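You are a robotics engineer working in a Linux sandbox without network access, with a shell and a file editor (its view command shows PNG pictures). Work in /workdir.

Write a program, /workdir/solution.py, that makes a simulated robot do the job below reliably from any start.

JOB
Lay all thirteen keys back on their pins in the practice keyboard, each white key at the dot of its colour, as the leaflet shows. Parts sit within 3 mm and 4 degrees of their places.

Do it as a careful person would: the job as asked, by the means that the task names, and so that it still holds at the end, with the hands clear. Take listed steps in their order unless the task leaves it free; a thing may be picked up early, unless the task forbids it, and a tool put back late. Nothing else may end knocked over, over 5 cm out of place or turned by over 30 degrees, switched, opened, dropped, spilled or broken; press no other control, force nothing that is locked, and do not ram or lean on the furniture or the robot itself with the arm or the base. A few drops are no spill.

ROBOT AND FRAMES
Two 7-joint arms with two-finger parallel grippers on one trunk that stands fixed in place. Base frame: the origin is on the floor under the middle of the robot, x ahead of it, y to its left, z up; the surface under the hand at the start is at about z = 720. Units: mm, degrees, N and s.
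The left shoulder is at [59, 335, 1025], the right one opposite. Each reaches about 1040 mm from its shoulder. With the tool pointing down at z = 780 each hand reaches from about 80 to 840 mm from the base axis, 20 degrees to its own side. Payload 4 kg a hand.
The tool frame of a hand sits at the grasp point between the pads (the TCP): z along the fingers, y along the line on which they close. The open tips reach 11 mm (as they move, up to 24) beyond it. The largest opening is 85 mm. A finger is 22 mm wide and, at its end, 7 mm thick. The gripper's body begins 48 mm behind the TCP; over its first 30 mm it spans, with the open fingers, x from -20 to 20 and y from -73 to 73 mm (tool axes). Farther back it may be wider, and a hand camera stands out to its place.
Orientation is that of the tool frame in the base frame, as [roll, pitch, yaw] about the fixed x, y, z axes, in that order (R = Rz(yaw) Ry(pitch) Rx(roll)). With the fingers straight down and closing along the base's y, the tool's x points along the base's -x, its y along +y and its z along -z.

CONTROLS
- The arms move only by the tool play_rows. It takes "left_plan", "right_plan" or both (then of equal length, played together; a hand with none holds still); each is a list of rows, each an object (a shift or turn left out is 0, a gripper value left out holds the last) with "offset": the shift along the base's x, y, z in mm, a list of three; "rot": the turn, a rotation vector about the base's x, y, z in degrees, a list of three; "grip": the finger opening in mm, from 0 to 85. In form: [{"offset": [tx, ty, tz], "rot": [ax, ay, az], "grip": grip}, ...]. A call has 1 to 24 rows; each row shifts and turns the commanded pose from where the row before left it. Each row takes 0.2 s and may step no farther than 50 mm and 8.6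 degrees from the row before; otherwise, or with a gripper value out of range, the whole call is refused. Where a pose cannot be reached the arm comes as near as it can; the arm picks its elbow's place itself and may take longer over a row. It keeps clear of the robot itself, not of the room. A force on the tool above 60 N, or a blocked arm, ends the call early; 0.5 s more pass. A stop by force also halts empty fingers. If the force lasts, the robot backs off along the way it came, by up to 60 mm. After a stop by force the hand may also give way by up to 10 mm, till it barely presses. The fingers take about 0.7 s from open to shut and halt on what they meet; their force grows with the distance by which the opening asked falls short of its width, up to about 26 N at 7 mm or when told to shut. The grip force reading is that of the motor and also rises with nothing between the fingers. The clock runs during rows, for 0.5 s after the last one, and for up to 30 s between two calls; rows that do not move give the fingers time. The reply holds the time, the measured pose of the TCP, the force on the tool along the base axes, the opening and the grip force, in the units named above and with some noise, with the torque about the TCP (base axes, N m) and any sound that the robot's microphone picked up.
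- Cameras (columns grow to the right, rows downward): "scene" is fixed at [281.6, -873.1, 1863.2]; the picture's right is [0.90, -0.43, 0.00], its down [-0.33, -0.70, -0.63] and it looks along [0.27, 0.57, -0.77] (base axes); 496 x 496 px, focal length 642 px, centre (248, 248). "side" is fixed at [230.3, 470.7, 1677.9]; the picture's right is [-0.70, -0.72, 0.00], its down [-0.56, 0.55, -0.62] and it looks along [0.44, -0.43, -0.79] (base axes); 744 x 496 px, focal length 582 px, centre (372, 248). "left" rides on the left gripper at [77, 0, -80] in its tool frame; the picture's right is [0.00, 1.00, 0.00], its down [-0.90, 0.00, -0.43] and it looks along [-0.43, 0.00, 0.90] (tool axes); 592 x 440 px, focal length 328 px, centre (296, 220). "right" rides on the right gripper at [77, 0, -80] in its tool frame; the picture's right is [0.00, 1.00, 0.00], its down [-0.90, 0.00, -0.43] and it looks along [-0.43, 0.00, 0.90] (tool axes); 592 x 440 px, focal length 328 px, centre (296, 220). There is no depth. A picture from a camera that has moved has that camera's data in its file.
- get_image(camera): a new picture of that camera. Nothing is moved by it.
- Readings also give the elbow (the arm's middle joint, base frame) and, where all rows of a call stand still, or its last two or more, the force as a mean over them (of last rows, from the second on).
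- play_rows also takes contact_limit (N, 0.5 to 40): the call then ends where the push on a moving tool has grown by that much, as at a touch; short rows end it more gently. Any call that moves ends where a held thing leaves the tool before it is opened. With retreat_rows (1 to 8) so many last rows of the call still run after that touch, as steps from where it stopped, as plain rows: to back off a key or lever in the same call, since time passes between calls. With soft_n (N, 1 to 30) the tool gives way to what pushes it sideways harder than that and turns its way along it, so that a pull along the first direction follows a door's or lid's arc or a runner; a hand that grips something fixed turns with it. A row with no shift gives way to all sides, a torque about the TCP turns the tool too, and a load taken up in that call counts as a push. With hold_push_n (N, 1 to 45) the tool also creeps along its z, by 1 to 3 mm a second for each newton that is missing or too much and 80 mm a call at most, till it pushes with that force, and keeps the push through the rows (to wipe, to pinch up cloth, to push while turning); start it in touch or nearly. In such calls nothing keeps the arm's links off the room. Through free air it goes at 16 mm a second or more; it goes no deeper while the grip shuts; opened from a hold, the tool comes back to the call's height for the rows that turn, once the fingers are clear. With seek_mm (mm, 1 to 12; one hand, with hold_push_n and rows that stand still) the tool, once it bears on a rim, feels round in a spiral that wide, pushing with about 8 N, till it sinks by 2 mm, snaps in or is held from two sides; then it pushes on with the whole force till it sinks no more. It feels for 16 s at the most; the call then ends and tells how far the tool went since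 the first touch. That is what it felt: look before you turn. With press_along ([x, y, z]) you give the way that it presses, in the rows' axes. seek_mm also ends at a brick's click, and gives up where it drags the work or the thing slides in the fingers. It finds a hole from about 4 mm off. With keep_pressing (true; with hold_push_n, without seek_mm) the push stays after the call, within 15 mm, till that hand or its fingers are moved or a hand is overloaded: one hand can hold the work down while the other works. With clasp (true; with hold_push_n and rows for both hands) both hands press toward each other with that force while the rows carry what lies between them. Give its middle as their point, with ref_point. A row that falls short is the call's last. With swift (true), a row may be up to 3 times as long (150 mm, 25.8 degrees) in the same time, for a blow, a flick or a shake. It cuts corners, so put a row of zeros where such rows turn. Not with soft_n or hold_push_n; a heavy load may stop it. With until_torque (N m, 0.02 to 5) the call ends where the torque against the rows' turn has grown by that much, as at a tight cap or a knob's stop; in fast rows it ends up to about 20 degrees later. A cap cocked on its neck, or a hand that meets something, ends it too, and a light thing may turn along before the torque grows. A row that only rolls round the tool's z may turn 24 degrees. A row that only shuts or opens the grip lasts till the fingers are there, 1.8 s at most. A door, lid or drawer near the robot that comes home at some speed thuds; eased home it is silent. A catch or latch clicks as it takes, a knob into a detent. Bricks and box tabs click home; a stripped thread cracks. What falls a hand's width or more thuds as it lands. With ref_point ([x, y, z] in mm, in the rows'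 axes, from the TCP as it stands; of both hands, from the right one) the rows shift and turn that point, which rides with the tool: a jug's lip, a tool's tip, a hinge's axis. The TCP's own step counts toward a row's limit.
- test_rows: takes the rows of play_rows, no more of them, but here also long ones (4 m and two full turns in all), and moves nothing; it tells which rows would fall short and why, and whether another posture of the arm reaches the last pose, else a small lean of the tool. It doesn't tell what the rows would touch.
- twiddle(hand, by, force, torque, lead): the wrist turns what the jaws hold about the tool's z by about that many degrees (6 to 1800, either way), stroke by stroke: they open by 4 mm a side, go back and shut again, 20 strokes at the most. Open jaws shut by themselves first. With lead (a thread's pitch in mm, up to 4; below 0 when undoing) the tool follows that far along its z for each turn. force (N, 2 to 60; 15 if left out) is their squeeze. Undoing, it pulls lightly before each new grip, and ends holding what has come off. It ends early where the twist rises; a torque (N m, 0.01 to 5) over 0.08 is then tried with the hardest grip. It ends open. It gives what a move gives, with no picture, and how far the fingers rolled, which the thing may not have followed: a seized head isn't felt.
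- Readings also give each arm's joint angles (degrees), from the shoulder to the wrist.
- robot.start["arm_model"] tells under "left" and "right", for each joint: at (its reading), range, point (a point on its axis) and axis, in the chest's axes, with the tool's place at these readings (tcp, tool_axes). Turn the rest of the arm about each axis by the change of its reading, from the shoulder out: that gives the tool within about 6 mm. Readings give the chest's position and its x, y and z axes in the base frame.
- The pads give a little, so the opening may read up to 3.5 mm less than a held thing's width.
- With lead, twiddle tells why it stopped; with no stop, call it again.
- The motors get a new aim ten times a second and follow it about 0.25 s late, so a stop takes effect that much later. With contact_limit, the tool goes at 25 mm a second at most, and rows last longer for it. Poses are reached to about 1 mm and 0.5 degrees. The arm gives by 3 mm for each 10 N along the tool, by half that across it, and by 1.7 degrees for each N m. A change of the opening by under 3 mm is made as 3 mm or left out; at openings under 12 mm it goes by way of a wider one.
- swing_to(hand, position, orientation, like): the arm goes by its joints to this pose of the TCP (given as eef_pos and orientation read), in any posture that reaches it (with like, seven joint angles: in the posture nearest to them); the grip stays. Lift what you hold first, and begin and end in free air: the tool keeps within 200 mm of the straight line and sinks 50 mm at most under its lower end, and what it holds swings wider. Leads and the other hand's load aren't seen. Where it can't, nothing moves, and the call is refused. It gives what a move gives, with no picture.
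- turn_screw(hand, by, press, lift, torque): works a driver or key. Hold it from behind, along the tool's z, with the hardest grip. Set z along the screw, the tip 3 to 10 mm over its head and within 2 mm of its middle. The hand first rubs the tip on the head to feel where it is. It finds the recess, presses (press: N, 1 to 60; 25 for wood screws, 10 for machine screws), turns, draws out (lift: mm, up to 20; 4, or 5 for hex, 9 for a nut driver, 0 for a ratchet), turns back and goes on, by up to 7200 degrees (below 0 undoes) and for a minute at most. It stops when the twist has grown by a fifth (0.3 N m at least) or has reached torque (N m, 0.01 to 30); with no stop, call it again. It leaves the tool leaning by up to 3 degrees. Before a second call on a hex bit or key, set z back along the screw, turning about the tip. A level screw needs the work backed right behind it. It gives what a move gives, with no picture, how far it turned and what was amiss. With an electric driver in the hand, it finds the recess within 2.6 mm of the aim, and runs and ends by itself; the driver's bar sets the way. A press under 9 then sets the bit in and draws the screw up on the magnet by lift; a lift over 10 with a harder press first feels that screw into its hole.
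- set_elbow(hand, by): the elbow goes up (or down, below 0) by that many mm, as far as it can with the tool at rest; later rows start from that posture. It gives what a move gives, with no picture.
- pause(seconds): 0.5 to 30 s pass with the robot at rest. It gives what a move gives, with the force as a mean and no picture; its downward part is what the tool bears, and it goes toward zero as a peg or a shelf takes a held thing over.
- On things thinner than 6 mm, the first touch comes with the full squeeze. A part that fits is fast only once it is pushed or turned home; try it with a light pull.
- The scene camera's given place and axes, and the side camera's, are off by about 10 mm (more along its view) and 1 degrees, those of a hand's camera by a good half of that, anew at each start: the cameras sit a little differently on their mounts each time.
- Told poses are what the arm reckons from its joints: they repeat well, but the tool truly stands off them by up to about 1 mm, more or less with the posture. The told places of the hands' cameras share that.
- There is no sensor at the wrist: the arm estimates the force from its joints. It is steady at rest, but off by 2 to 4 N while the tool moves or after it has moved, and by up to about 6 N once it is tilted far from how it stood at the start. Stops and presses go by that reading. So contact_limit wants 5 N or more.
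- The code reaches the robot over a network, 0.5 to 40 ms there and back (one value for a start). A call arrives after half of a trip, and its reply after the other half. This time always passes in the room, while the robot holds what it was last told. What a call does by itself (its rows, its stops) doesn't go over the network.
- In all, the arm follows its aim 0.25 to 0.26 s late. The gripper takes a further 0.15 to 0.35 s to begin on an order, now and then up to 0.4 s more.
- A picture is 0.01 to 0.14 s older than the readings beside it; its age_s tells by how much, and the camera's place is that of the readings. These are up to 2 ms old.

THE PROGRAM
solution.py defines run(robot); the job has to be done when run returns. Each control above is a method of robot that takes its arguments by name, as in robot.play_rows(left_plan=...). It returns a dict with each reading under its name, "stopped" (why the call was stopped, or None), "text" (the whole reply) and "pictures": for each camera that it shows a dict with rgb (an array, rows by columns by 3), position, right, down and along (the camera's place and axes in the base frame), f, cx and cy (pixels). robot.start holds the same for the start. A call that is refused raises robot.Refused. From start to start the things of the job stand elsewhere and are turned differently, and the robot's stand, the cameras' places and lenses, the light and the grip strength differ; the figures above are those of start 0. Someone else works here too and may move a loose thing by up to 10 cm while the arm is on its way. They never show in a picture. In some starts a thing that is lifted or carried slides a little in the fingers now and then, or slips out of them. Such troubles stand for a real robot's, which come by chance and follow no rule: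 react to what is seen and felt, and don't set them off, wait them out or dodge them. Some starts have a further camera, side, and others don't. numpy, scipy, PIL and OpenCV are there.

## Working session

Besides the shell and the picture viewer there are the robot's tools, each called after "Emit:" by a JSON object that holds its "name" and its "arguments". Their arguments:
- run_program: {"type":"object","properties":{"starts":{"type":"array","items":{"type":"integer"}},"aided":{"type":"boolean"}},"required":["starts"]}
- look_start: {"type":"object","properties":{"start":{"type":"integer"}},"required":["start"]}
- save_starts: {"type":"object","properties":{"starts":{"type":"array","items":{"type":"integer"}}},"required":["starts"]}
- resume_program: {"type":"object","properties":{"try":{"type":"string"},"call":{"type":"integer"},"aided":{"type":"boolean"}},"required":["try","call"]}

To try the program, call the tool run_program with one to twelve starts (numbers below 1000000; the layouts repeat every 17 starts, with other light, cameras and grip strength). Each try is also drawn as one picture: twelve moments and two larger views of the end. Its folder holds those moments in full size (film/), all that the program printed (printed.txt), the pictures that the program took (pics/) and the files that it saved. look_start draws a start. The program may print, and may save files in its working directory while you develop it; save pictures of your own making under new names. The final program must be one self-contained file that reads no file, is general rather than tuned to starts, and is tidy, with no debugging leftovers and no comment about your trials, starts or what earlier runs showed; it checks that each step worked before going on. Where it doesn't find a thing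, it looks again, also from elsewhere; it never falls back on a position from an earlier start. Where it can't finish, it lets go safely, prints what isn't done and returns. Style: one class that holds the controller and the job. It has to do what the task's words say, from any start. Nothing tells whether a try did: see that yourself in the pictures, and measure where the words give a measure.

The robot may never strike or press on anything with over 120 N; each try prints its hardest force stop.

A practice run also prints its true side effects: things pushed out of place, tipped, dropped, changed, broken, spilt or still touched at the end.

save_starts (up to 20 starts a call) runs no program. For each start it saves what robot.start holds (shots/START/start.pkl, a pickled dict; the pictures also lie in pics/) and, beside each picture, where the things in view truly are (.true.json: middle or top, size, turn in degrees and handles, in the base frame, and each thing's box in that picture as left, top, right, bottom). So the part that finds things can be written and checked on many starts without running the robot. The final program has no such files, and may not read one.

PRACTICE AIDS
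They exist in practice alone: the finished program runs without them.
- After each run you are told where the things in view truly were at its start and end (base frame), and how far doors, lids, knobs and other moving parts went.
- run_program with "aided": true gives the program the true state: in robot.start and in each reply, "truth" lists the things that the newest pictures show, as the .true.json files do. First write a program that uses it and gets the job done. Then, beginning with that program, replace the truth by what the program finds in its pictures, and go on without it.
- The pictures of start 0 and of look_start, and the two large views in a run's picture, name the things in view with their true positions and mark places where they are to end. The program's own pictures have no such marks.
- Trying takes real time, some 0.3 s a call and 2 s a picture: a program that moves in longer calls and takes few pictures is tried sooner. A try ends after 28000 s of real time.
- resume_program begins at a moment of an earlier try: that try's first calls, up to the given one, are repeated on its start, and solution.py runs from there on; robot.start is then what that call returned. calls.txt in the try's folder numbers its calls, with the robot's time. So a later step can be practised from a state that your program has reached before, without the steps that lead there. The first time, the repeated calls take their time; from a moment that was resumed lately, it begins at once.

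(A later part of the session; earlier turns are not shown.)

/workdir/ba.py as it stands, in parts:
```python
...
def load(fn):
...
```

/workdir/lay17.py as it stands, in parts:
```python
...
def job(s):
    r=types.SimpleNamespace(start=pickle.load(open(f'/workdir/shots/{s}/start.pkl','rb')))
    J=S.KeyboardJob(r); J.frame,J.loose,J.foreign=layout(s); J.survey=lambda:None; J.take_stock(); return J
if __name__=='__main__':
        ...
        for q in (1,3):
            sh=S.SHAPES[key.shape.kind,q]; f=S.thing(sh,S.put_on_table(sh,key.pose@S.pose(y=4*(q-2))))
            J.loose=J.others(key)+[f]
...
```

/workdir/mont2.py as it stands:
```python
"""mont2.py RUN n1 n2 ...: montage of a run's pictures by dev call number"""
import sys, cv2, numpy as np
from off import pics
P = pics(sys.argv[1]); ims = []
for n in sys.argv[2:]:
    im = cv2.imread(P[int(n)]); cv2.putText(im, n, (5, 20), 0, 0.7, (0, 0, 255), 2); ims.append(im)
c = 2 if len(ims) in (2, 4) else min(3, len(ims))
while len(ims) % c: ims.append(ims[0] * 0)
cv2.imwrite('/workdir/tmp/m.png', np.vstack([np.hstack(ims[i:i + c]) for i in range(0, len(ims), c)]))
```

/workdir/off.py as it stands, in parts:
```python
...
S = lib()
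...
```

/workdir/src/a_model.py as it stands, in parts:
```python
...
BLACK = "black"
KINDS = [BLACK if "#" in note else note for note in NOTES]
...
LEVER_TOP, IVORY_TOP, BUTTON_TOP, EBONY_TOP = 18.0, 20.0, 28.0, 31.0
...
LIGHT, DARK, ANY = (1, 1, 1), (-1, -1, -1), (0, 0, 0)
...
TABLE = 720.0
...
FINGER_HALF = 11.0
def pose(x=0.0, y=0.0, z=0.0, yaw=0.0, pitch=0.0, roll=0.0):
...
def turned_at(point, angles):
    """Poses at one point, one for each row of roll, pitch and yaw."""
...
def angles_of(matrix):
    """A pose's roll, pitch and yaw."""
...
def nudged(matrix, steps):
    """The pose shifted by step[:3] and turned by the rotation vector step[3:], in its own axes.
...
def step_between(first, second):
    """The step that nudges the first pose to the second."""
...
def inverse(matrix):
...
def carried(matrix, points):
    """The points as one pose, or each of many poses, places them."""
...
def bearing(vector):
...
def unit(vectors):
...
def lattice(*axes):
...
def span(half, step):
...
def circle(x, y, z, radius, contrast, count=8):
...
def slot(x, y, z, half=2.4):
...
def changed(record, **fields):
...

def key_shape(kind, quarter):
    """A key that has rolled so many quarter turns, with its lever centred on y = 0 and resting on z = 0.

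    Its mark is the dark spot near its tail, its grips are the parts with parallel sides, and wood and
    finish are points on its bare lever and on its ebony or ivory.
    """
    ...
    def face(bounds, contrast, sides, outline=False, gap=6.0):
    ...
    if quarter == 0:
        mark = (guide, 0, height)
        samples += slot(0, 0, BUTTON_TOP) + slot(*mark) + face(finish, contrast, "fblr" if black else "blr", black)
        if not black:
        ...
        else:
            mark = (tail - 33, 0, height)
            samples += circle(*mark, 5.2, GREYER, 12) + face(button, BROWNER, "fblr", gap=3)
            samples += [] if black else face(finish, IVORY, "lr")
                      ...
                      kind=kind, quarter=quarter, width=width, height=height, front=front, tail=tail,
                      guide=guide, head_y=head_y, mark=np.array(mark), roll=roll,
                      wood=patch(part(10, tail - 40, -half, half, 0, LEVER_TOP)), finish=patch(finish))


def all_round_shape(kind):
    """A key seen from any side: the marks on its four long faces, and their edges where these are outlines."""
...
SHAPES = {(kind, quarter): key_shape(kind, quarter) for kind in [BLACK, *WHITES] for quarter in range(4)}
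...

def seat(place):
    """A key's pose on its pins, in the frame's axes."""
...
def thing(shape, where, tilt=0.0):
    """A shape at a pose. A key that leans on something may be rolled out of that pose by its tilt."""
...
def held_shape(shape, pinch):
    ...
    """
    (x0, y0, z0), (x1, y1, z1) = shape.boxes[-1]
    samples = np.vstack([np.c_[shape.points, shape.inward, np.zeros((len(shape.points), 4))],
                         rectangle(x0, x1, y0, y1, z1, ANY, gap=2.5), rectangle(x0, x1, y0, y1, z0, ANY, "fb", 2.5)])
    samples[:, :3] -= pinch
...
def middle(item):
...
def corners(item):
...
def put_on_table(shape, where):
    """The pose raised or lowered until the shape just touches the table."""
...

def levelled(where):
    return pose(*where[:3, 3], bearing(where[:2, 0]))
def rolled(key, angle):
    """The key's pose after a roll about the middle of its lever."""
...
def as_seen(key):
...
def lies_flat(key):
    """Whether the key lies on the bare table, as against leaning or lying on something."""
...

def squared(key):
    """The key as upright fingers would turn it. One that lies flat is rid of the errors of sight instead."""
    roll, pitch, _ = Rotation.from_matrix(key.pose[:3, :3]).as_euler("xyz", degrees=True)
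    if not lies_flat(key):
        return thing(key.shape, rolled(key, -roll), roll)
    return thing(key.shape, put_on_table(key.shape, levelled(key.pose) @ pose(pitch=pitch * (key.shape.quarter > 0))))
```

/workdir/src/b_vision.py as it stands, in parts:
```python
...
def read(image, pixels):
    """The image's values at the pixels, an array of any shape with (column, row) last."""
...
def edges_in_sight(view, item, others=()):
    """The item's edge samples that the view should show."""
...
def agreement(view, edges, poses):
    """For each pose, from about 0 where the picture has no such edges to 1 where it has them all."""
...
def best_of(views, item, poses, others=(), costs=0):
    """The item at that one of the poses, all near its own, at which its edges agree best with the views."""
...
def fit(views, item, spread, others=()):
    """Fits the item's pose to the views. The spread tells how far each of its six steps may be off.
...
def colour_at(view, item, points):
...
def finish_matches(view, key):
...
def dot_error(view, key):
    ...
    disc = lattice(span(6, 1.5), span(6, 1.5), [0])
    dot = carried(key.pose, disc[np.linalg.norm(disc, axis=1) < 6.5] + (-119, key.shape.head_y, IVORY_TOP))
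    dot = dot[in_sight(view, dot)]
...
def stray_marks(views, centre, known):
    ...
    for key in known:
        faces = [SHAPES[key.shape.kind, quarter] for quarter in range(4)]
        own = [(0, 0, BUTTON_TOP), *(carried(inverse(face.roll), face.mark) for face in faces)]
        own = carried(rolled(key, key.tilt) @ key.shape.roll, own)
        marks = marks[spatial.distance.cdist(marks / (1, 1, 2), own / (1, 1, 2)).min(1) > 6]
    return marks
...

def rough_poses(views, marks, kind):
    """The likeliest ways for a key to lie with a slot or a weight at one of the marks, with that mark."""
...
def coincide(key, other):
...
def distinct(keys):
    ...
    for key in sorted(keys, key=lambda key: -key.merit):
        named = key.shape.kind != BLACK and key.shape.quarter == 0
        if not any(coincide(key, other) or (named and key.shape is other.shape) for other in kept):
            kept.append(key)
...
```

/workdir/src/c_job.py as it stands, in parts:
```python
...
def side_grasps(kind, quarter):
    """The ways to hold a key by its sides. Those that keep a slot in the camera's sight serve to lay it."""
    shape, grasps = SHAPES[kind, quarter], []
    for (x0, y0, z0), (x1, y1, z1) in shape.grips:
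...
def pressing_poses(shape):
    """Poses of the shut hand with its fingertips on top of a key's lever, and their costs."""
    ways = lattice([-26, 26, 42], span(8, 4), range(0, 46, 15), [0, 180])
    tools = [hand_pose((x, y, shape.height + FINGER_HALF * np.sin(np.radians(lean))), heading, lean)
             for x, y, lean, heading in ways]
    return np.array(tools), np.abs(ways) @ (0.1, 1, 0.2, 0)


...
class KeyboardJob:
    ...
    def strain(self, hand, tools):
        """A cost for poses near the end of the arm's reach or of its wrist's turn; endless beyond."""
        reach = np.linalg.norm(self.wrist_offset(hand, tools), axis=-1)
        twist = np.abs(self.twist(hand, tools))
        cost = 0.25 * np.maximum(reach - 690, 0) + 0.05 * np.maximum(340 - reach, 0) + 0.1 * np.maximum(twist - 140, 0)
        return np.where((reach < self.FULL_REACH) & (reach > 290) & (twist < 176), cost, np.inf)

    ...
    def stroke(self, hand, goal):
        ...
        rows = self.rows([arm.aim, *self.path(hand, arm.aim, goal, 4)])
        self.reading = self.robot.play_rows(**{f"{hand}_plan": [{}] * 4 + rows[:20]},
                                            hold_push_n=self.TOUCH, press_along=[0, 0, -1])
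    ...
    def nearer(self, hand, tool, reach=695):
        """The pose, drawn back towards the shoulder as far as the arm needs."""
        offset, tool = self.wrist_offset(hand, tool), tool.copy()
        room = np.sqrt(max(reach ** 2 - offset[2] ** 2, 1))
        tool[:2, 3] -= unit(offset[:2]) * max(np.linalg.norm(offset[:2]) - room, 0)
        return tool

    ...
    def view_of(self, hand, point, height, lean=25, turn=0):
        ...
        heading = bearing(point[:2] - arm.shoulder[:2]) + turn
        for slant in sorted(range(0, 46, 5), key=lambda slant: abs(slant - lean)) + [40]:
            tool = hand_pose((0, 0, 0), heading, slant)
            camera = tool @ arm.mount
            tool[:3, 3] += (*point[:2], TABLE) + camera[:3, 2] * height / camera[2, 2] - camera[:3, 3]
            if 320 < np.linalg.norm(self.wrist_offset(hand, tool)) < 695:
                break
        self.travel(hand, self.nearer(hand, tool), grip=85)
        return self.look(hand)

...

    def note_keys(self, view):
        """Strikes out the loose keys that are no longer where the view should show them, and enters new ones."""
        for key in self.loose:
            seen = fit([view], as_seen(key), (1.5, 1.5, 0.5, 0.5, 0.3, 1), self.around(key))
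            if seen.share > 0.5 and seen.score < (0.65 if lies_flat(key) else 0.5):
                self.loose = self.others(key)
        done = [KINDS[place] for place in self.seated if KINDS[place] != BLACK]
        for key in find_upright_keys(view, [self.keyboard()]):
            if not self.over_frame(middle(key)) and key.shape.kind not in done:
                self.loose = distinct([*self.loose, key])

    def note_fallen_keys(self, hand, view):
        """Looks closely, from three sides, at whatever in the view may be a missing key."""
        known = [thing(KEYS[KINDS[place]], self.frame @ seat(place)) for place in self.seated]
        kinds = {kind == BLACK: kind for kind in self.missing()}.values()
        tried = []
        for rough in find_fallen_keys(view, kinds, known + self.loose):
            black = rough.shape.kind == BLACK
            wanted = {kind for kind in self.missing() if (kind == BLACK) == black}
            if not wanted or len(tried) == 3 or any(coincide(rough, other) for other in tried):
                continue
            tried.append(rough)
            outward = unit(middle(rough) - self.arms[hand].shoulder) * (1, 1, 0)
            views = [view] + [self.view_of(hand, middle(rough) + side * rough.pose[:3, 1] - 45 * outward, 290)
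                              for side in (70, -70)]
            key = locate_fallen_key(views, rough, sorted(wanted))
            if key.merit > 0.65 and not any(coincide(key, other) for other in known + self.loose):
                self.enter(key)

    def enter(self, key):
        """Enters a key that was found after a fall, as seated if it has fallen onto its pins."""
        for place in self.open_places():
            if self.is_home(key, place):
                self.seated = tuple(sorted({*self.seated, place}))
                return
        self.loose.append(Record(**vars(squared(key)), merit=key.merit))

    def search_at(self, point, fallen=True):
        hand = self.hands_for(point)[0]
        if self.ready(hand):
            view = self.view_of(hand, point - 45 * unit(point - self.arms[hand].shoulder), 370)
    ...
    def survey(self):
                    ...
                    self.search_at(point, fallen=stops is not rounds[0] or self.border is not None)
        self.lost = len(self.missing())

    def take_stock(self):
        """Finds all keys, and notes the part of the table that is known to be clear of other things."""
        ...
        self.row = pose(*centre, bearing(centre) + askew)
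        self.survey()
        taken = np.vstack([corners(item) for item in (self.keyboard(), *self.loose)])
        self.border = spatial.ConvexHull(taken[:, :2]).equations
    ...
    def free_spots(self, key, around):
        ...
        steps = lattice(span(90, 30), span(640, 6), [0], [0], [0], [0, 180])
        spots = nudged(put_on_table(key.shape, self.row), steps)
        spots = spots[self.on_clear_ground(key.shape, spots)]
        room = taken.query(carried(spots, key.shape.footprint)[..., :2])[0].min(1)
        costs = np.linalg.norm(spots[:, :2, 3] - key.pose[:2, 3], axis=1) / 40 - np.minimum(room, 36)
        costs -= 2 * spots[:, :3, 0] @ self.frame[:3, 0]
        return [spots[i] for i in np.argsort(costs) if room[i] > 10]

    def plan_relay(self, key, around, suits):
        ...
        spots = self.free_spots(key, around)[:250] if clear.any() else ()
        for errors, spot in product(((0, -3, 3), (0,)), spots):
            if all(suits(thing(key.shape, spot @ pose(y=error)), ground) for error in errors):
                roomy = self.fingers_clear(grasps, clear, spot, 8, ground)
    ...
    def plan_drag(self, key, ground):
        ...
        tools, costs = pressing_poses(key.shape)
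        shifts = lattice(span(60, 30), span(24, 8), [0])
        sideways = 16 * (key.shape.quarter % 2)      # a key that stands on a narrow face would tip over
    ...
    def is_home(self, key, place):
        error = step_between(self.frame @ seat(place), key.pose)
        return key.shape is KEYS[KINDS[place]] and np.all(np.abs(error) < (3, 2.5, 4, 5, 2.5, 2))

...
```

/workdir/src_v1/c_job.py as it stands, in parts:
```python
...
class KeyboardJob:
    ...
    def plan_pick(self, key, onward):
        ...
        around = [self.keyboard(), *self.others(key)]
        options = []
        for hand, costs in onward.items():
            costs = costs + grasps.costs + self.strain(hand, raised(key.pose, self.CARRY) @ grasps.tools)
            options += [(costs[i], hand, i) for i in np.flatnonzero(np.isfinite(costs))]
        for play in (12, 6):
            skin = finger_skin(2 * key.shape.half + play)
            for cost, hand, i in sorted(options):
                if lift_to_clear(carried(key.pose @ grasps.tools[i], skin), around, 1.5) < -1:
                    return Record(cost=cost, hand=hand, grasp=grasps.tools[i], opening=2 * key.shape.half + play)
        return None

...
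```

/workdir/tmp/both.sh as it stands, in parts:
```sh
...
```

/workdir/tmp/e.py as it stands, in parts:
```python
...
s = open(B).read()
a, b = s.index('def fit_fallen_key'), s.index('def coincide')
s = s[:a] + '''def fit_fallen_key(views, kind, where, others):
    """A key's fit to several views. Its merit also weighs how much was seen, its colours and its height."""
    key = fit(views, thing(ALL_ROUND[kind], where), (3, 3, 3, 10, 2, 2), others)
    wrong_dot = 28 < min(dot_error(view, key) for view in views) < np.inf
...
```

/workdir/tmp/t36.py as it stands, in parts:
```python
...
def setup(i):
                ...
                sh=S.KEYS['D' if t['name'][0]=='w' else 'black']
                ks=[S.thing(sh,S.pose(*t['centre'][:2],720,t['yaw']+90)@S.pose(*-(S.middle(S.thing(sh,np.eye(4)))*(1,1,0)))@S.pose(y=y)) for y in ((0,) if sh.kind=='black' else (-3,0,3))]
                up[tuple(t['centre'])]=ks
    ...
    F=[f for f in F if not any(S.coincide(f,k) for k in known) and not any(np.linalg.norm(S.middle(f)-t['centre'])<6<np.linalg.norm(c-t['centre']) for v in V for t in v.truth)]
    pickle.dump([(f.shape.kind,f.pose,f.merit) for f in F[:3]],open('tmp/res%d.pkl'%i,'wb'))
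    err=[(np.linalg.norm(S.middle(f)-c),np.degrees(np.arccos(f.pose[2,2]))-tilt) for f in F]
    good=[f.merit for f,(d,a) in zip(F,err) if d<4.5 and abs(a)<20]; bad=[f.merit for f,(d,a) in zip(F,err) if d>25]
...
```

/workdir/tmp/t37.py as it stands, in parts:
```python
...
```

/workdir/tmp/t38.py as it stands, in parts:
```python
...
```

```bash
cd /workdir && cat > tmp/t39.py <<'EOF'
import sys; sys.path.insert(0,'/workdir'); sys.path.insert(0,'/workdir/tmp')
from t36 import *
V,c,kind,known,tilt=setup(28)
fm=S.finish_matches; S.finish_matches=lambda v,k:True
F=S.find_fallen_keys(V,S.stray_marks(V,c,known)[:30],[kind],V[0].others)
k=F[0]; print(k.merit,np.linalg.norm(S.middle(k)-c))
for v in V: print(S.colour_at(v,k,k.shape.wood),S.colour_at(v,k,k.shape.finish))
EOF
python3 tmp/t39.py
```

```text
0.9302261684550341 104.76219218929076
[201.68 169.07 104.7 ] None
[212.08 181.72 118.33] None
[194.79 159.01  93.21] [230.15 214.35 192.31]
```

```bash
cd /workdir && python3 -c "
import pickle;c=pickle.load(open('tmp/cases.pkl','rb'))[28];print(c)
import os;os.system('python3 mont2.py %s %d %d %d'%(c[0],*c[1]))"
```

```text
('015_start84', [316, 318, 320], 'white key', (703.0, 169.0, 731.0), 90)
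```

View /workdir/tmp/m.png

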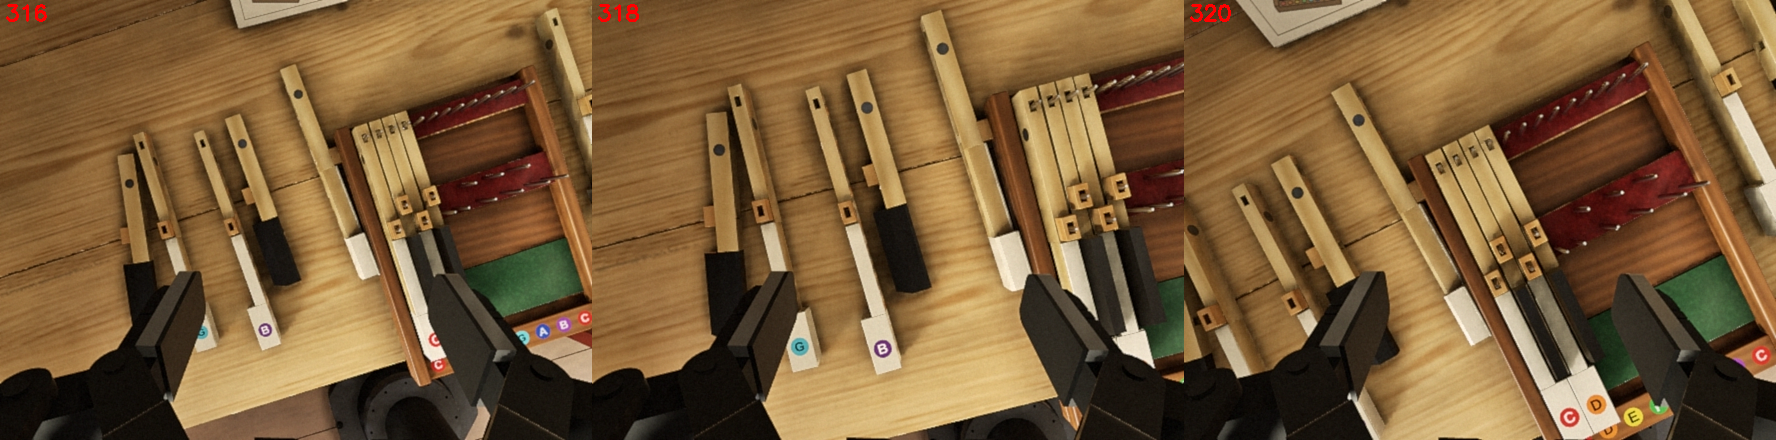

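```bash
cd /workdir && cat tmp/ed1.py > tmp/e.py && cat >> tmp/e.py <<'EOF'
s = open(A).read()
a, b = s.index('def all_round_shape'), s.index('def seat(')
s = s[:a] + '''def all_round_shape(kind, quarter):
    """The same key as seen from any side: the marks on its four long faces, and their edges as outlines."""
    faces = [key_shape(kind, (quarter + turn) % 4) for turn in range(4)]
    turns = [faces[0].roll @ inverse(face.roll) for face in faces]
    shape = changed(faces[0], contrast=np.vstack([face.contrast for face in faces]))
    for name in ("points", "marks"):
        vars(shape)[name] = np.vstack([carried(turn, vars(face)[name]) for turn, face in zip(turns, faces)])
    for name in ("inward", "facing"):
        vars(shape)[name] = np.vstack([vars(face)[name] @ turn[:3, :3].T for turn, face in zip(turns, faces)])
    shape.outline = np.concatenate([face.outline for face in faces]) | np.all(shape.contrast == unit(LIGHT), axis=1)
    lever, head = shape.boxes[:2]
    shape.wood = lattice(range(14, 50, 3), *lever.mean(0)[1:, None])
    shape.finish = lattice(np.arange(head[0, 0] + 4, head[1, 0] - 3, 3), *head.mean(0)[1:, None])
    return shape


KEYS = {kind: key_shape(kind, 0) for kind in KINDS}
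FALLEN = {(kind, quarter): all_round_shape(kind, quarter) for kind in KEYS for quarter in range(4)}


''' + s[b:]
a = s.index('def squared')
s = s[:a] + '''def squared(key):
    """The key as upright fingers would turn it. One that lies flat is rid of the errors of sight instead."""
    roll, pitch, _ = angles_of(key.pose)
    turns = round(roll / 90)
    shape, tilt = FALLEN[key.shape.kind, (key.shape.quarter + turns) % 4], roll - 90 * turns
    key = thing(shape, rolled(key, -tilt) @ key.shape.roll @ inverse(shape.roll), tilt)
    if not lies_flat(key):
        return key
    if shape.quarter == 0:
        shape, pitch = KEYS[shape.kind], 0
    return thing(shape, put_on_table(shape, levelled(key.pose) @ pose(pitch=pitch)))
'''
open(A, 'w').write(s)
sub(A, '''def key_shape(kind, quarter):''', '''@cache
def key_shape(kind, quarter):''')
sub(A, '''    Its mark is the dark spot near its tail, its grips are the parts with parallel sides, and wood and
    finish are points on its bare lever and on its ebony or ivory.''', '''    Its marks are the dark spots on its upper face, the one near the tail first. Its grips are the parts
    with parallel sides, and wood and finish are points on its bare lever and on its ebony or ivory.''')
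sub(A, '''        mark = (guide, 0, height)
        samples += slot(0, 0, BUTTON_TOP) + slot(*mark) + face(''', '''        marks = [(guide, 0, height), (0, 0, BUTTON_TOP)]
        samples += slot(*marks[0]) + slot(*marks[1]) + face(''')
sub(A, '''            mark = (guide, 0, height)
            samples += slot(0, 0, height, 3.6) + slot(*mark, 3.6)''', '''            marks = [(guide, 0, height), (0, 0, height)]
            samples += slot(*marks[0], 3.6) + slot(*marks[1], 3.6)''')
sub(A, '''            mark = (tail - 33, 0, height)
            samples += circle(*mark, 5.2''', '''            marks = [(tail - 33, 0, height)]
            samples += circle(*marks[0], 5.2''')
sub(A, '''mark=np.array(mark), roll=roll,''', '''marks=np.array(marks), roll=roll,''')
sub(A, '''    (x0, y0, z0), (x1, y1, z1) = shape.boxes[-1]
''', '''    (x0, y0, z0), (x1, y1, z1) = shape.boxes[-1]
    shape = key_shape(shape.kind, shape.quarter)
''')
sub(A, '''def levelled(where):''', '''def at_rest(shape, where):
    """The level pose, tipped along its length until the shape lies on the table as low as it can."""
    return min((put_on_table(shape, where @ pose(pitch=pitch)) for pitch in span(6, 0.2)),
               key=lambda tipped: middle(thing(shape, tipped))[2])


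def levelled(where):''')
sub(B, '''        faces = [SHAPES[key.shape.kind, quarter] for quarter in range(4)]
        own = [(0, 0, BUTTON_TOP), *(carried(inverse(face.roll), face.mark) for face in faces)]
        own = carried(rolled(key, key.tilt) @ key.shape.roll, own)
''', '''        own = carried(as_seen(key).pose, FALLEN[key.shape.kind, key.shape.quarter].marks)
''')
s = open(B).read()
a, b = s.index('def rough_poses'), s.index('def coincide')
s = s[:a] + '''def rough_keys(views, marks, kind):
    """The likeliest ways for a key to lie with the slot or the weight near its tail at one of the marks."""
    found = []
    for mark in marks:
        headings = headings_from(views, mark, kind)
        for sector, quarter, roll in product(set(headings // 30), range(4), span(30, 30)):
            shape = FALLEN[kind, quarter]
            turns = lattice([roll], span(10, 10), headings[headings // 30 == sector])
            poses = turned_at(mark, turns) @ pose(*-shape.marks[0])
            edges = edges_in_sight(views[0], thing(some_edges(shape, slice(None, None, 2)), poses[len(poses) // 2]))
            scores = agreement(views[0], edges, poses) * min(len(edges.points) / 40, 1)
            found.append((scores.max(), thing(shape, poses[scores.argmax()])))
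    return [key for _, key in sorted(found, key=lambda pair: -pair[0])[:16]]


def swung_to_fit(views, key):
    """The key, turned about the mark near its tail until it agrees best with the views."""
    mark = key.shape.marks[0]
    for turns in (lattice([0], span(14, 2), span(1.5, 0.5)), lattice(span(24, 8), span(2, 1), span(0.5, 0.5))):
        key = best_of(views, key, turned_at(carried(key.pose, mark), angles_of(key.pose) + turns) @ pose(*-mark))
    return key


def fit_fallen_key(views, key, others):
    """A key's fit to several views. Its merit also weighs how much was seen, its colours and its height."""
    key = fit(views, key, (3, 3, 3, 10, 2, 2), others)
    wrong_dot = 28 < min(dot_error(view, key) for view in views) < np.inf
    sunk = max(TABLE - 2 - corners(key)[:, 2].min(), 0)
    key.merit = key.score * min(key.count / 70, 1) - 0.15 * wrong_dot - 0.03 * sunk
    key.merit *= any(finish_matches(view, key) for view in views)
    return key


def find_fallen_key(views, centre, kinds, known, others):
    """The likeliest new key round the centre, in any posture, or None. The kinds are all white, or black."""
    found = [fit_fallen_key(views, swung_to_fit(views, key), others)
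             for key in rough_keys(views, stray_marks(views, centre, known)[:30], kinds[0])]
    found = [key for key in found if not any(coincide(key, other) for other in known)]
    readings = [fit_fallen_key(views, thing(FALLEN[kind, (key.shape.quarter + flip) % 4], key.pose), others)
                for key, kind, flip in product(sorted(found, key=lambda key: -key.merit)[:2], kinds, (0, 2))]
    return max(readings, key=lambda key: key.merit, default=None)


''' + s[b:]
open(B, 'w').write(s)
sub(B, '''    dot = carried(key.pose, disc[''', '''    key = thing(key.shape, key.pose @ key.shape.roll)
    dot = carried(key.pose, disc[''')
sub(B, '''        named = key.shape.kind != BLACK and key.shape.quarter == 0
        if not any(coincide(key, other) or (named and key.shape is other.shape) for other in kept):''',
'''        if not any(coincide(key, other) or key.shape.kind == other.shape.kind != BLACK
                   and key.shape.quarter == other.shape.quarter == 0 for other in kept):''')
sub(C, 'SHAPES[kind, quarter], []', 'key_shape(kind, quarter), []')
s = open(C).read()
a, b = s.index('    def note_keys'), s.index('    def take_stock')
s = s[:a] + '''    def note_keys(self, view):
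        """Strikes out the loose keys that are no longer where the view should show them, and enters new ones."""
        for key in self.loose:
            seen = fit([view], as_seen(key), (1.5, 1.5, 0.5, 0.5, 0.3, 1), self.around(key))
            if seen.count > 50 and seen.score < 0.65:
                key.merit = 0
                if seen.score < (0.5 if lies_flat(key) else 0.35):
                    self.loose = self.others(key)
        done = [KINDS[place] for place in self.seated if KINDS[place] != BLACK]
        for key in find_upright_keys(view, [self.keyboard()]):
            if not self.over_frame(middle(key)) and key.shape.kind not in done:
                self.loose = distinct([*self.loose, key])

    def note_fallen_key(self, views, point, black):
        """Enters a missing black or white key if the views show one, as seated if it has fallen onto its pins."""
        kinds = sorted({kind for kind in self.missing() if (kind == BLACK) == black}, key=KINDS.index)
        known = [thing(KEYS[KINDS[place]], self.frame @ seat(place)) for place in self.seated] + self.loose
        key = kinds and find_fallen_key(views, point, kinds, known, [self.keyboard(), *self.loose])
        if not key or key.merit < (0.5 if self.lost else 0.55):
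            return False
        homes = [place for place in self.open_places() if self.is_home(squared(key), place)]
        self.seated = tuple(sorted({*self.seated, *homes}))
        self.loose += [] if homes else [changed(squared(key), merit=key.merit)]
        return True

    def search_at(self, point, fallen=True):
        """Looks for upright keys round a point and, while keys are missing, from two more sides for fallen ones."""
        hand, views = self.hands_for(point)[0], []
        if not self.ready(hand):
            return
        outward = pose(*point, bearing(point - self.arms[hand].shoulder))
        for aside, height in ((0, 370), (70, 325), (-70, 325)):
            views.append(self.view_of(hand, carried(outward, (-35, aside, 0)), height))
            self.note_keys(views[-1])
            if not (fallen and self.missing()):
                return
        for black in (True, False):
            while self.note_fallen_key(views, point, black):
                pass

    def search_near(self, point):
        """Looks at a place where something has changed, and round it while a key is missing."""
        self.search_at(point)
        for shift in ((0, 110, 0), (0, -110, 0), (90, 0, 0), (-70, 0, 0)):
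            if len(self.missing()) > self.lost:
                self.search_at(point + self.row[:3, :3] @ shift)

    def survey(self, fallen=True):
        """Looks over the table on both sides of the frame, ever further out, until no key is missing."""
        rounds = [[(0, 230), (0, 420), (0, -230), (0, -400)], [(0, 330), (0, 550), (0, -320), (0, 0)],
                  [(ahead, aside) for ahead in (140, -80) for aside in (470, 230, -230, -450)]]
        for stops in rounds:
            points = [carried(self.row, (ahead, aside, 0)) for ahead, aside in stops]
            for point in sorted(points, key=lambda point: self.arms[self.hands_for(point)[0]].parked):
                if self.missing():
                    self.search_at(point, fallen)
        self.lost = len(self.missing())

''' + s[b:]
open(C, 'w').write(s)
sub(C, '''        self.survey()
        taken =''', '''        self.survey(fallen=False)
        self.survey()
        taken =''')
sub(C, '''        self.lost = len(self.missing())
''', '''        self.lost = len(self.missing()) * fallen
''')
sub(C, '''        error = step_between(self.frame @ seat(place), key.pose)
        return key.shape is KEYS[KINDS[place]] and np.all(''', '''        error = step_between(self.frame @ seat(place), key.pose @ key.shape.roll)
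        return key.shape.kind == KINDS[place] and np.all(''')
sub(C, 'self.is_home(squared(key), place)', 'self.is_home(key, place)')
# --- reach
sub(C, '''        reach = np.linalg.norm(self.wrist_offset(hand, tools), axis=-1)
        twist = np.abs(self.twist(hand, tools))
''', '''        offset = self.wrist_offset(hand, tools)
        reach, twist = np.linalg.norm(offset, axis=-1), np.abs(self.twist(hand, tools))
        across = -np.sign(self.arms[hand].shoulder[1]) * bearing(offset.T)
''')
sub(C, '''& (twist < 176), cost''', '''& (twist < 176) & (across < 74), cost''')
sub(C, '''        """A cost for poses near the end of the arm's reach or of its wrist's turn; endless beyond."""''',
'''        """A cost for poses near the end of the arm's reach or its wrist's turn; endless beyond, or across the chest."""''')
sub(C, '''        """The pose, drawn back towards the shoulder as far as the arm needs."""
        offset, tool = self.wrist_offset(hand, tool), tool.copy()
        room = np.sqrt(max(reach ** 2 - offset[2] ** 2, 1))
        tool[:2, 3] -= unit(offset[:2]) * max(np.linalg.norm(offset[:2]) - room, 0)
''', '''        """The pose, shifted towards the shoulder or away from it as far as the arm needs."""
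        offset, tool = self.wrist_offset(hand, tool), tool.copy()
        rooms = np.sqrt(np.maximum(np.square([300, reach]) - offset[2] ** 2, 1))
        tool[:2, 3] += unit(offset[:2]) * np.clip(np.linalg.norm(offset[:2]), *rooms) - offset[:2]
''')
sub(C, 'nearer(', 'in_reach(', 0)
sub(C, '''        for slant in sorted(range(0, 46, 5), key=lambda slant: abs(slant - lean)) + [40]:
            tool = hand_pose((0, 0, 0), heading, slant)
            camera = tool @ arm.mount
            tool[:3, 3] += (*point[:2], TABLE) + camera[:3, 2] * height / camera[2, 2] - camera[:3, 3]
            if 320 < np.linalg.norm(self.wrist_offset(hand, tool)) < 695:
                break
        self.travel(hand, self.in_reach(hand, tool), grip=85)
''', '''        options = []
        for slant in range(-10, 46, 5):
            tool = hand_pose((0, 0, 0), heading, slant)
            camera = tool @ arm.mount
            tool[:3, 3] += (*point[:2], TABLE) + camera[:3, 2] * height / camera[2, 2] - camera[:3, 3]
            offset = self.wrist_offset(hand, tool)
            reach, ahead = np.linalg.norm(offset), offset[:2] @ unit(point[:2] - arm.shoulder[:2])
            options.append((max(reach - 695, 320 - reach, 140 - ahead, 0) * 10 + abs(slant - lean), tool))
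        self.travel(hand, self.in_reach(hand, min(options, key=lambda option: option[0])[1]), grip=85)
''')
# --- relays and drags
sub(C, '''        spots = nudged(put_on_table(key.shape, self.row), steps)
        spots = spots[self.on_clear_ground(key.shape, spots)]
''', '''        spots = nudged(self.row, steps) @ inverse(self.row) @ at_rest(key.shape, self.row)
        spots = spots[self.on_clear_ground(key.shape, spots)]
''')
sub(C, '''        costs -= 2 * spots[:, :3, 0] @ self.frame[:3, 0]
''', '''        costs += self.whim(len(spots)) - 2 * spots[:, :3, 0] @ self.frame[:3, 0]
''')
sub(C, '''        for errors, spot in product(((0, -3, 3), (0,)), spots):
            if all(suits(thing(key.shape, spot @ pose(y=error)), ground) for error in errors):''',
'''        for spot in spots:
            if all(suits(thing(key.shape, spot @ pose(error, error)), ground) for error in (0, -2.5, 2.5)):''')
sub(C, '''    ways = lattice([-26, 26, 42], span(8, 4), range(0, 46, 15), [0, 180])
    tools = [hand_pose((x, y, shape.height + FINGER_HALF * np.sin(np.radians(lean))), heading, lean)
             for x, y, lean, heading in ways]
    return np.array(tools), np.abs(ways) @ (0.1, 1, 0.2, 0)''', '''    ways = lattice([-26, 26, 42], span(8, 4), range(0, 46, 15), [0, 180])
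    ways = np.vstack([ways, lattice([-26, 26, 42], span(12, 4), [0], [-90, 90])])
    tools = [hand_pose((x, y, shape.height + FINGER_HALF * np.sin(np.radians(lean))), heading, lean)
             for x, y, lean, heading in ways]
    return np.array(tools), np.abs(ways) @ (0.1, 1, 0.2, 0)''')
sub(C, '''lattice(span(60, 30), span(24, 8), [0])''', '''lattice(span(75, 25), span(24, 8), [0])''')
sub(C, '''[{}] * 4 + rows[:20]}''', '''[{}] * 4 + rows}''')
EOF
python3 tmp/e.py && python3 - <<'EOF'
s=open('/workdir/tmp/t36.py').read()
import re
s=re.sub(r"F=S.find_fallen_keys\(.*?V\[0\].others\)", "F=[f for f in [S.find_fallen_key(V,c,[kind] if kind=='black' else [kind,'E','A'],known,V[0].others)] if f]", s)
s=s.replace("(f.shape.kind,f.pose","((f.shape.kind,f.shape.quarter),f.pose").replace("np.arccos(f.pose[2,2])","np.arccos((f.pose@f.shape.roll)[2,2])")
s=s.replace("""for y in ((0,) if sh.kind=='black' else (-3,0,3))""","""for y in ((0,0,0) if sh.kind=='black' else (0,-4,4))""")
open('/workdir/tmp/t36.py','w').write(s)
EOF
sed -i 's/ALL_ROUND/FALLEN/' tmp/t37.py tmp/t38.py; sed -i 's/S.SHAPES/S.FALLEN/; s/J.survey=lambda:None/J.survey=lambda **k:None/; s/S.put_on_table(sh,key.pose/S.at_rest(sh,key.pose/' lay17.py; bash tmp/both.sh
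```

```text
10 71 305 black z726 t90 None good 0.00 bad 0.00
24 84 140 black z726 t90 None good 0.00 bad 0.00
52 92 353 G z782 t50 best 0.66 d1.5 a-1 good 0.66 bad 0.00
30 32 time 6.1 8.2 good [0.66 0.75 0.83] bad [0. 0. 0.]
27 84 251 black z726 t90 None good 0.00 bad 0.00
35 85 163 black z747 t36 best 0.68 d2.3 a-3 good 0.68 bad 0.00
41 87 71 black z732 t122 best 0.58 d1.5 a4 good 0.58 bad 0.00
47 89 148 black z749 t38 None good 0.00 bad 0.00
49 92 71 low C z778 t47 best 0.67 d3.2 a-1 good 0.67 bad 0.00
53 92 560 black z786 t53 best 0.56 d2.2 a-4 good 0.56 bad 0.00
30 32 time 6.1 8.4 good [0.56 0.68 0.86] bad [0. 0. 0.]
```

```bash
cd /workdir && ls && wc -l src/*.py && cat build.sh && cat src/dev.py
```

```text
ba.py
build.sh
ev.sh
lay17.py
lib0.py
meas.py
mont.py
mont2.py
o2.py
off.py
orth.py
pics
runs
seg.sh
seq.py
shots
solution.py
src
src_v1
src_v2
src_v3
src_v4
src_v5
start0
summ.py
t1.py
t2.py
tmp
tv1.py
  379 src/a_model.py
  350 src/b_vision.py
  924 src/c_job.py
   79 src/dev.py
 1732 total
#!/bin/bash
cd /workdir
cat src/a_model.py src/b_vision.py src/c_job.py > solution.py
if [ "$1" = dev ]; then echo "EXTRA = '$(cat src/extra.txt)'.split()" >> solution.py; cat src/dev.py >> solution.py; fi
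if [ -n "$2" ]; then cat "$2" >> solution.py; fi
python3 -c "import runpy,time;t=time.time();runpy.run_path('solution.py');print('loads in %.1fs'%(time.time()-t))"

# ---- development logging (not part of the final program)
import pickle as _pk, functools as _ft, time as _time
np.set_printoptions(precision=2, suppress=True, linewidth=170)
_lines = []; _count = []; CAP = 850
def _say(text, loud=False):
    _lines.append(text)
    if loud and sum(_count) < 1: _count.append(1); print(text[:110])
def _fmt(v):
    if isinstance(v, np.ndarray) and v.shape == (4, 4):
        e = Rotation.from_matrix(v[:3, :3]).as_euler('xyz', degrees=True)
        return '<%.1f %.1f %.1f|%.1f %.1f %.1f>' % (*v[:3, 3], *e)
    if isinstance(v, Record):
        if hasattr(v, 'rgb'): return 'view%s' % getattr(v, 'n', '')
        if hasattr(v, 'grasp'): return 'plan(%s c=%.1f tip=%s %s)' % (v.hand, v.cost, carried(v.grasp, (0, 0, FINGER_TIP)).round(0), _fmt(v.grasp).split('|')[1])
        if hasattr(v, 'shape'): return '%s/%s%s%s' % (getattr(v.shape, 'kind', 'frame'), getattr(v.shape, 'quarter', ''), _fmt(v.pose), ' s=%.2f n=%d' % (v.score, v.count) if hasattr(v, 'count') else '')
    if isinstance(v, dict): return '{}'
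    if isinstance(v, partial): return v.func.__name__ + str(v.keywords)
    if callable(v): return getattr(v, '__name__', '?')
    if isinstance(v, (list, tuple)): return '[' + ' '.join(_fmt(x) for x in v[:3]) + ']'
    if isinstance(v, (float, np.floating)): return '%.2f' % v
    return str(v)
class _Rec:
    def __init__(s, r): s.r = r; s.start = r.start; s.Refused = r.Refused; s.n = 0; s.log = []; s.truth = None
    def __getattr__(s, name):
        def call(**kw):
            try: out = getattr(s.r, name)(**kw)
            except s.Refused as e:
                _say('   REFUSED %s %s' % (name, e), True); s.log.append((name, kw, None)); raise
            s.n += 1; s.log.append((name, kw, {x: y for x, y in out.items() if x != 'pictures' and (x != 'truth' or name == 'get_image')}))
            if s.n == CAP: _say('CAP reached', True); raise s.Refused('cap')
            if out.get('stopped'): _say('   STOP #%d %s' % (s.n, out['stopped'][:90]), 'contact' not in out['stopped'])
            for l in out['text'].split('\n'):
                if any(w in l.lower() for w in ('sound', 'heard', 'thud', 'click', 'microph')): _say('   SOUND #%d %s' % (s.n, l[:150]), True)
            return out
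        return call
_last = {}
_fit0 = fit
def fit(*a, **k):
    _last['fit'] = r = _fit0(*a, **k); return r
_lfk0 = locate_fallen_key
def locate_fallen_key(views, rough, kinds):
    r = _lfk0(views, rough, kinds); _say('   fallen %s: %s -> %s merit %.2f' % ([v.n for v in views], _fmt(rough), _fmt(r), getattr(r, 'merit', -1)), True); return r
def _wrap(name, extra=None, only_false=False, loud='false'):
    f = getattr(KeyboardJob, name)
    @_ft.wraps(f)
    def g(self, *a, **k):
        r = f(self, *a, **k)
        bad = r is None or (isinstance(r, (bool, np.bool_)) and not r)
        if only_false and not bad: return r
        _say('#%d t%.0f %s(%s) -> %s %s' % (self.robot.n, self.reading['time'], name, ', '.join(_fmt(x) for x in a[:2]), _fmt(r), extra(self, a, r) if extra else ''), loud == 'always' or (loud == 'false' and bad))
        return r
    setattr(KeyboardJob, name, g)
_sc = lambda s, a, r: 's=%.2f n=%d' % (_last['fit'].score, _last['fit'].count)
_look0 = KeyboardJob.look
def _look(self, hand):
    v = _look0(self, hand); v.n = self.robot.n; return v
KeyboardJob.look = _look
_keys = lambda s, a, r: 'missing %s; ' % s.missing() + ' '.join('%s/%d(%.0f,%.0f,%.0f)' % (k.shape.kind, k.shape.quarter, *middle(k)[:2], bearing(k.pose[:2, 0])) for k in s.loose)
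_wrap('move', lambda s, a, r: 'at %s q=%s F=%s' % (_fmt(s.measured(a[0])), s.reading[a[0] + '_joint angles'], s.reading[a[0] + '_ft_force']), True, 'never')
_wrap('swing'); _wrap('locate_frame', lambda s, a, r: _fmt(s.frame)); _wrap('frame_in', _sc)
_wrap('calibrate', lambda s, a, r: '%s %s' % (s.arms[a[0]].mount_error, _fmt(s.frame)))
_wrap('survey', _keys, loud='never'); _wrap('search_at', _keys, loud='never'); _wrap('next_action')
_wrap('take', lambda s, a, r: _sc(s, a, r) + ' w=%.1f q=%s' % (s.opening(a[1].hand), s.reading[a[1].hand + '_joint angles']))
_wrap('check_hold', lambda s, a, r: _sc(s, a, r) + ' w=%.1f F=%s %s' % (s.opening(a[0]), s.reading[a[0] + '_ft_force'], _fmt(inverse(s.arms[a[0]].held.pose))))
_wrap('lift', lambda s, a, r: 'w=%.1f F=%s' % (s.opening(a[0]), s.reading[a[0] + '_ft_force']), True); _wrap('set_down', loud='false')
_wrap('lay', loud='never'); _wrap('roll', loud='always'); _wrap('relay', loud='always'); _wrap('lower_onto_pins', loud='never'); _wrap('inspect')
_wrap('sits', lambda s, a, r: _sc(s, a, r) + ' %s' % step_between(s.frame @ seat(a[1]), _last['fit'].pose))
_wrap('drag', loud='always'); _wrap('approach', _sc, True, 'never'); _wrap('stroke', lambda s, a, r: _fmt(s.measured(a[0])) + str(s.reading[a[0] + '_ft_force']), loud='never'); _wrap('on_pins'); _wrap('travel', None, True)
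for _n in EXTRA: _wrap(_n)
def run(robot):
    rec = _Rec(robot); t0 = _time.time(); job = KeyboardJob(rec)
    try: job.run()
    except Exception:
        import traceback; _say(traceback.format_exc()); print(traceback.format_exc())
    finally:
        _count.clear(); _say('real %.0f s, cpu %.0f s, sim %.0f s' % (_time.time() - t0, _time.process_time(), job.reading['time']), True)
        open('dev.txt', 'w').write('\n'.join(_lines) + '\n')
        _pk.dump(rec.log, open('log.pkl', 'wb'))
```

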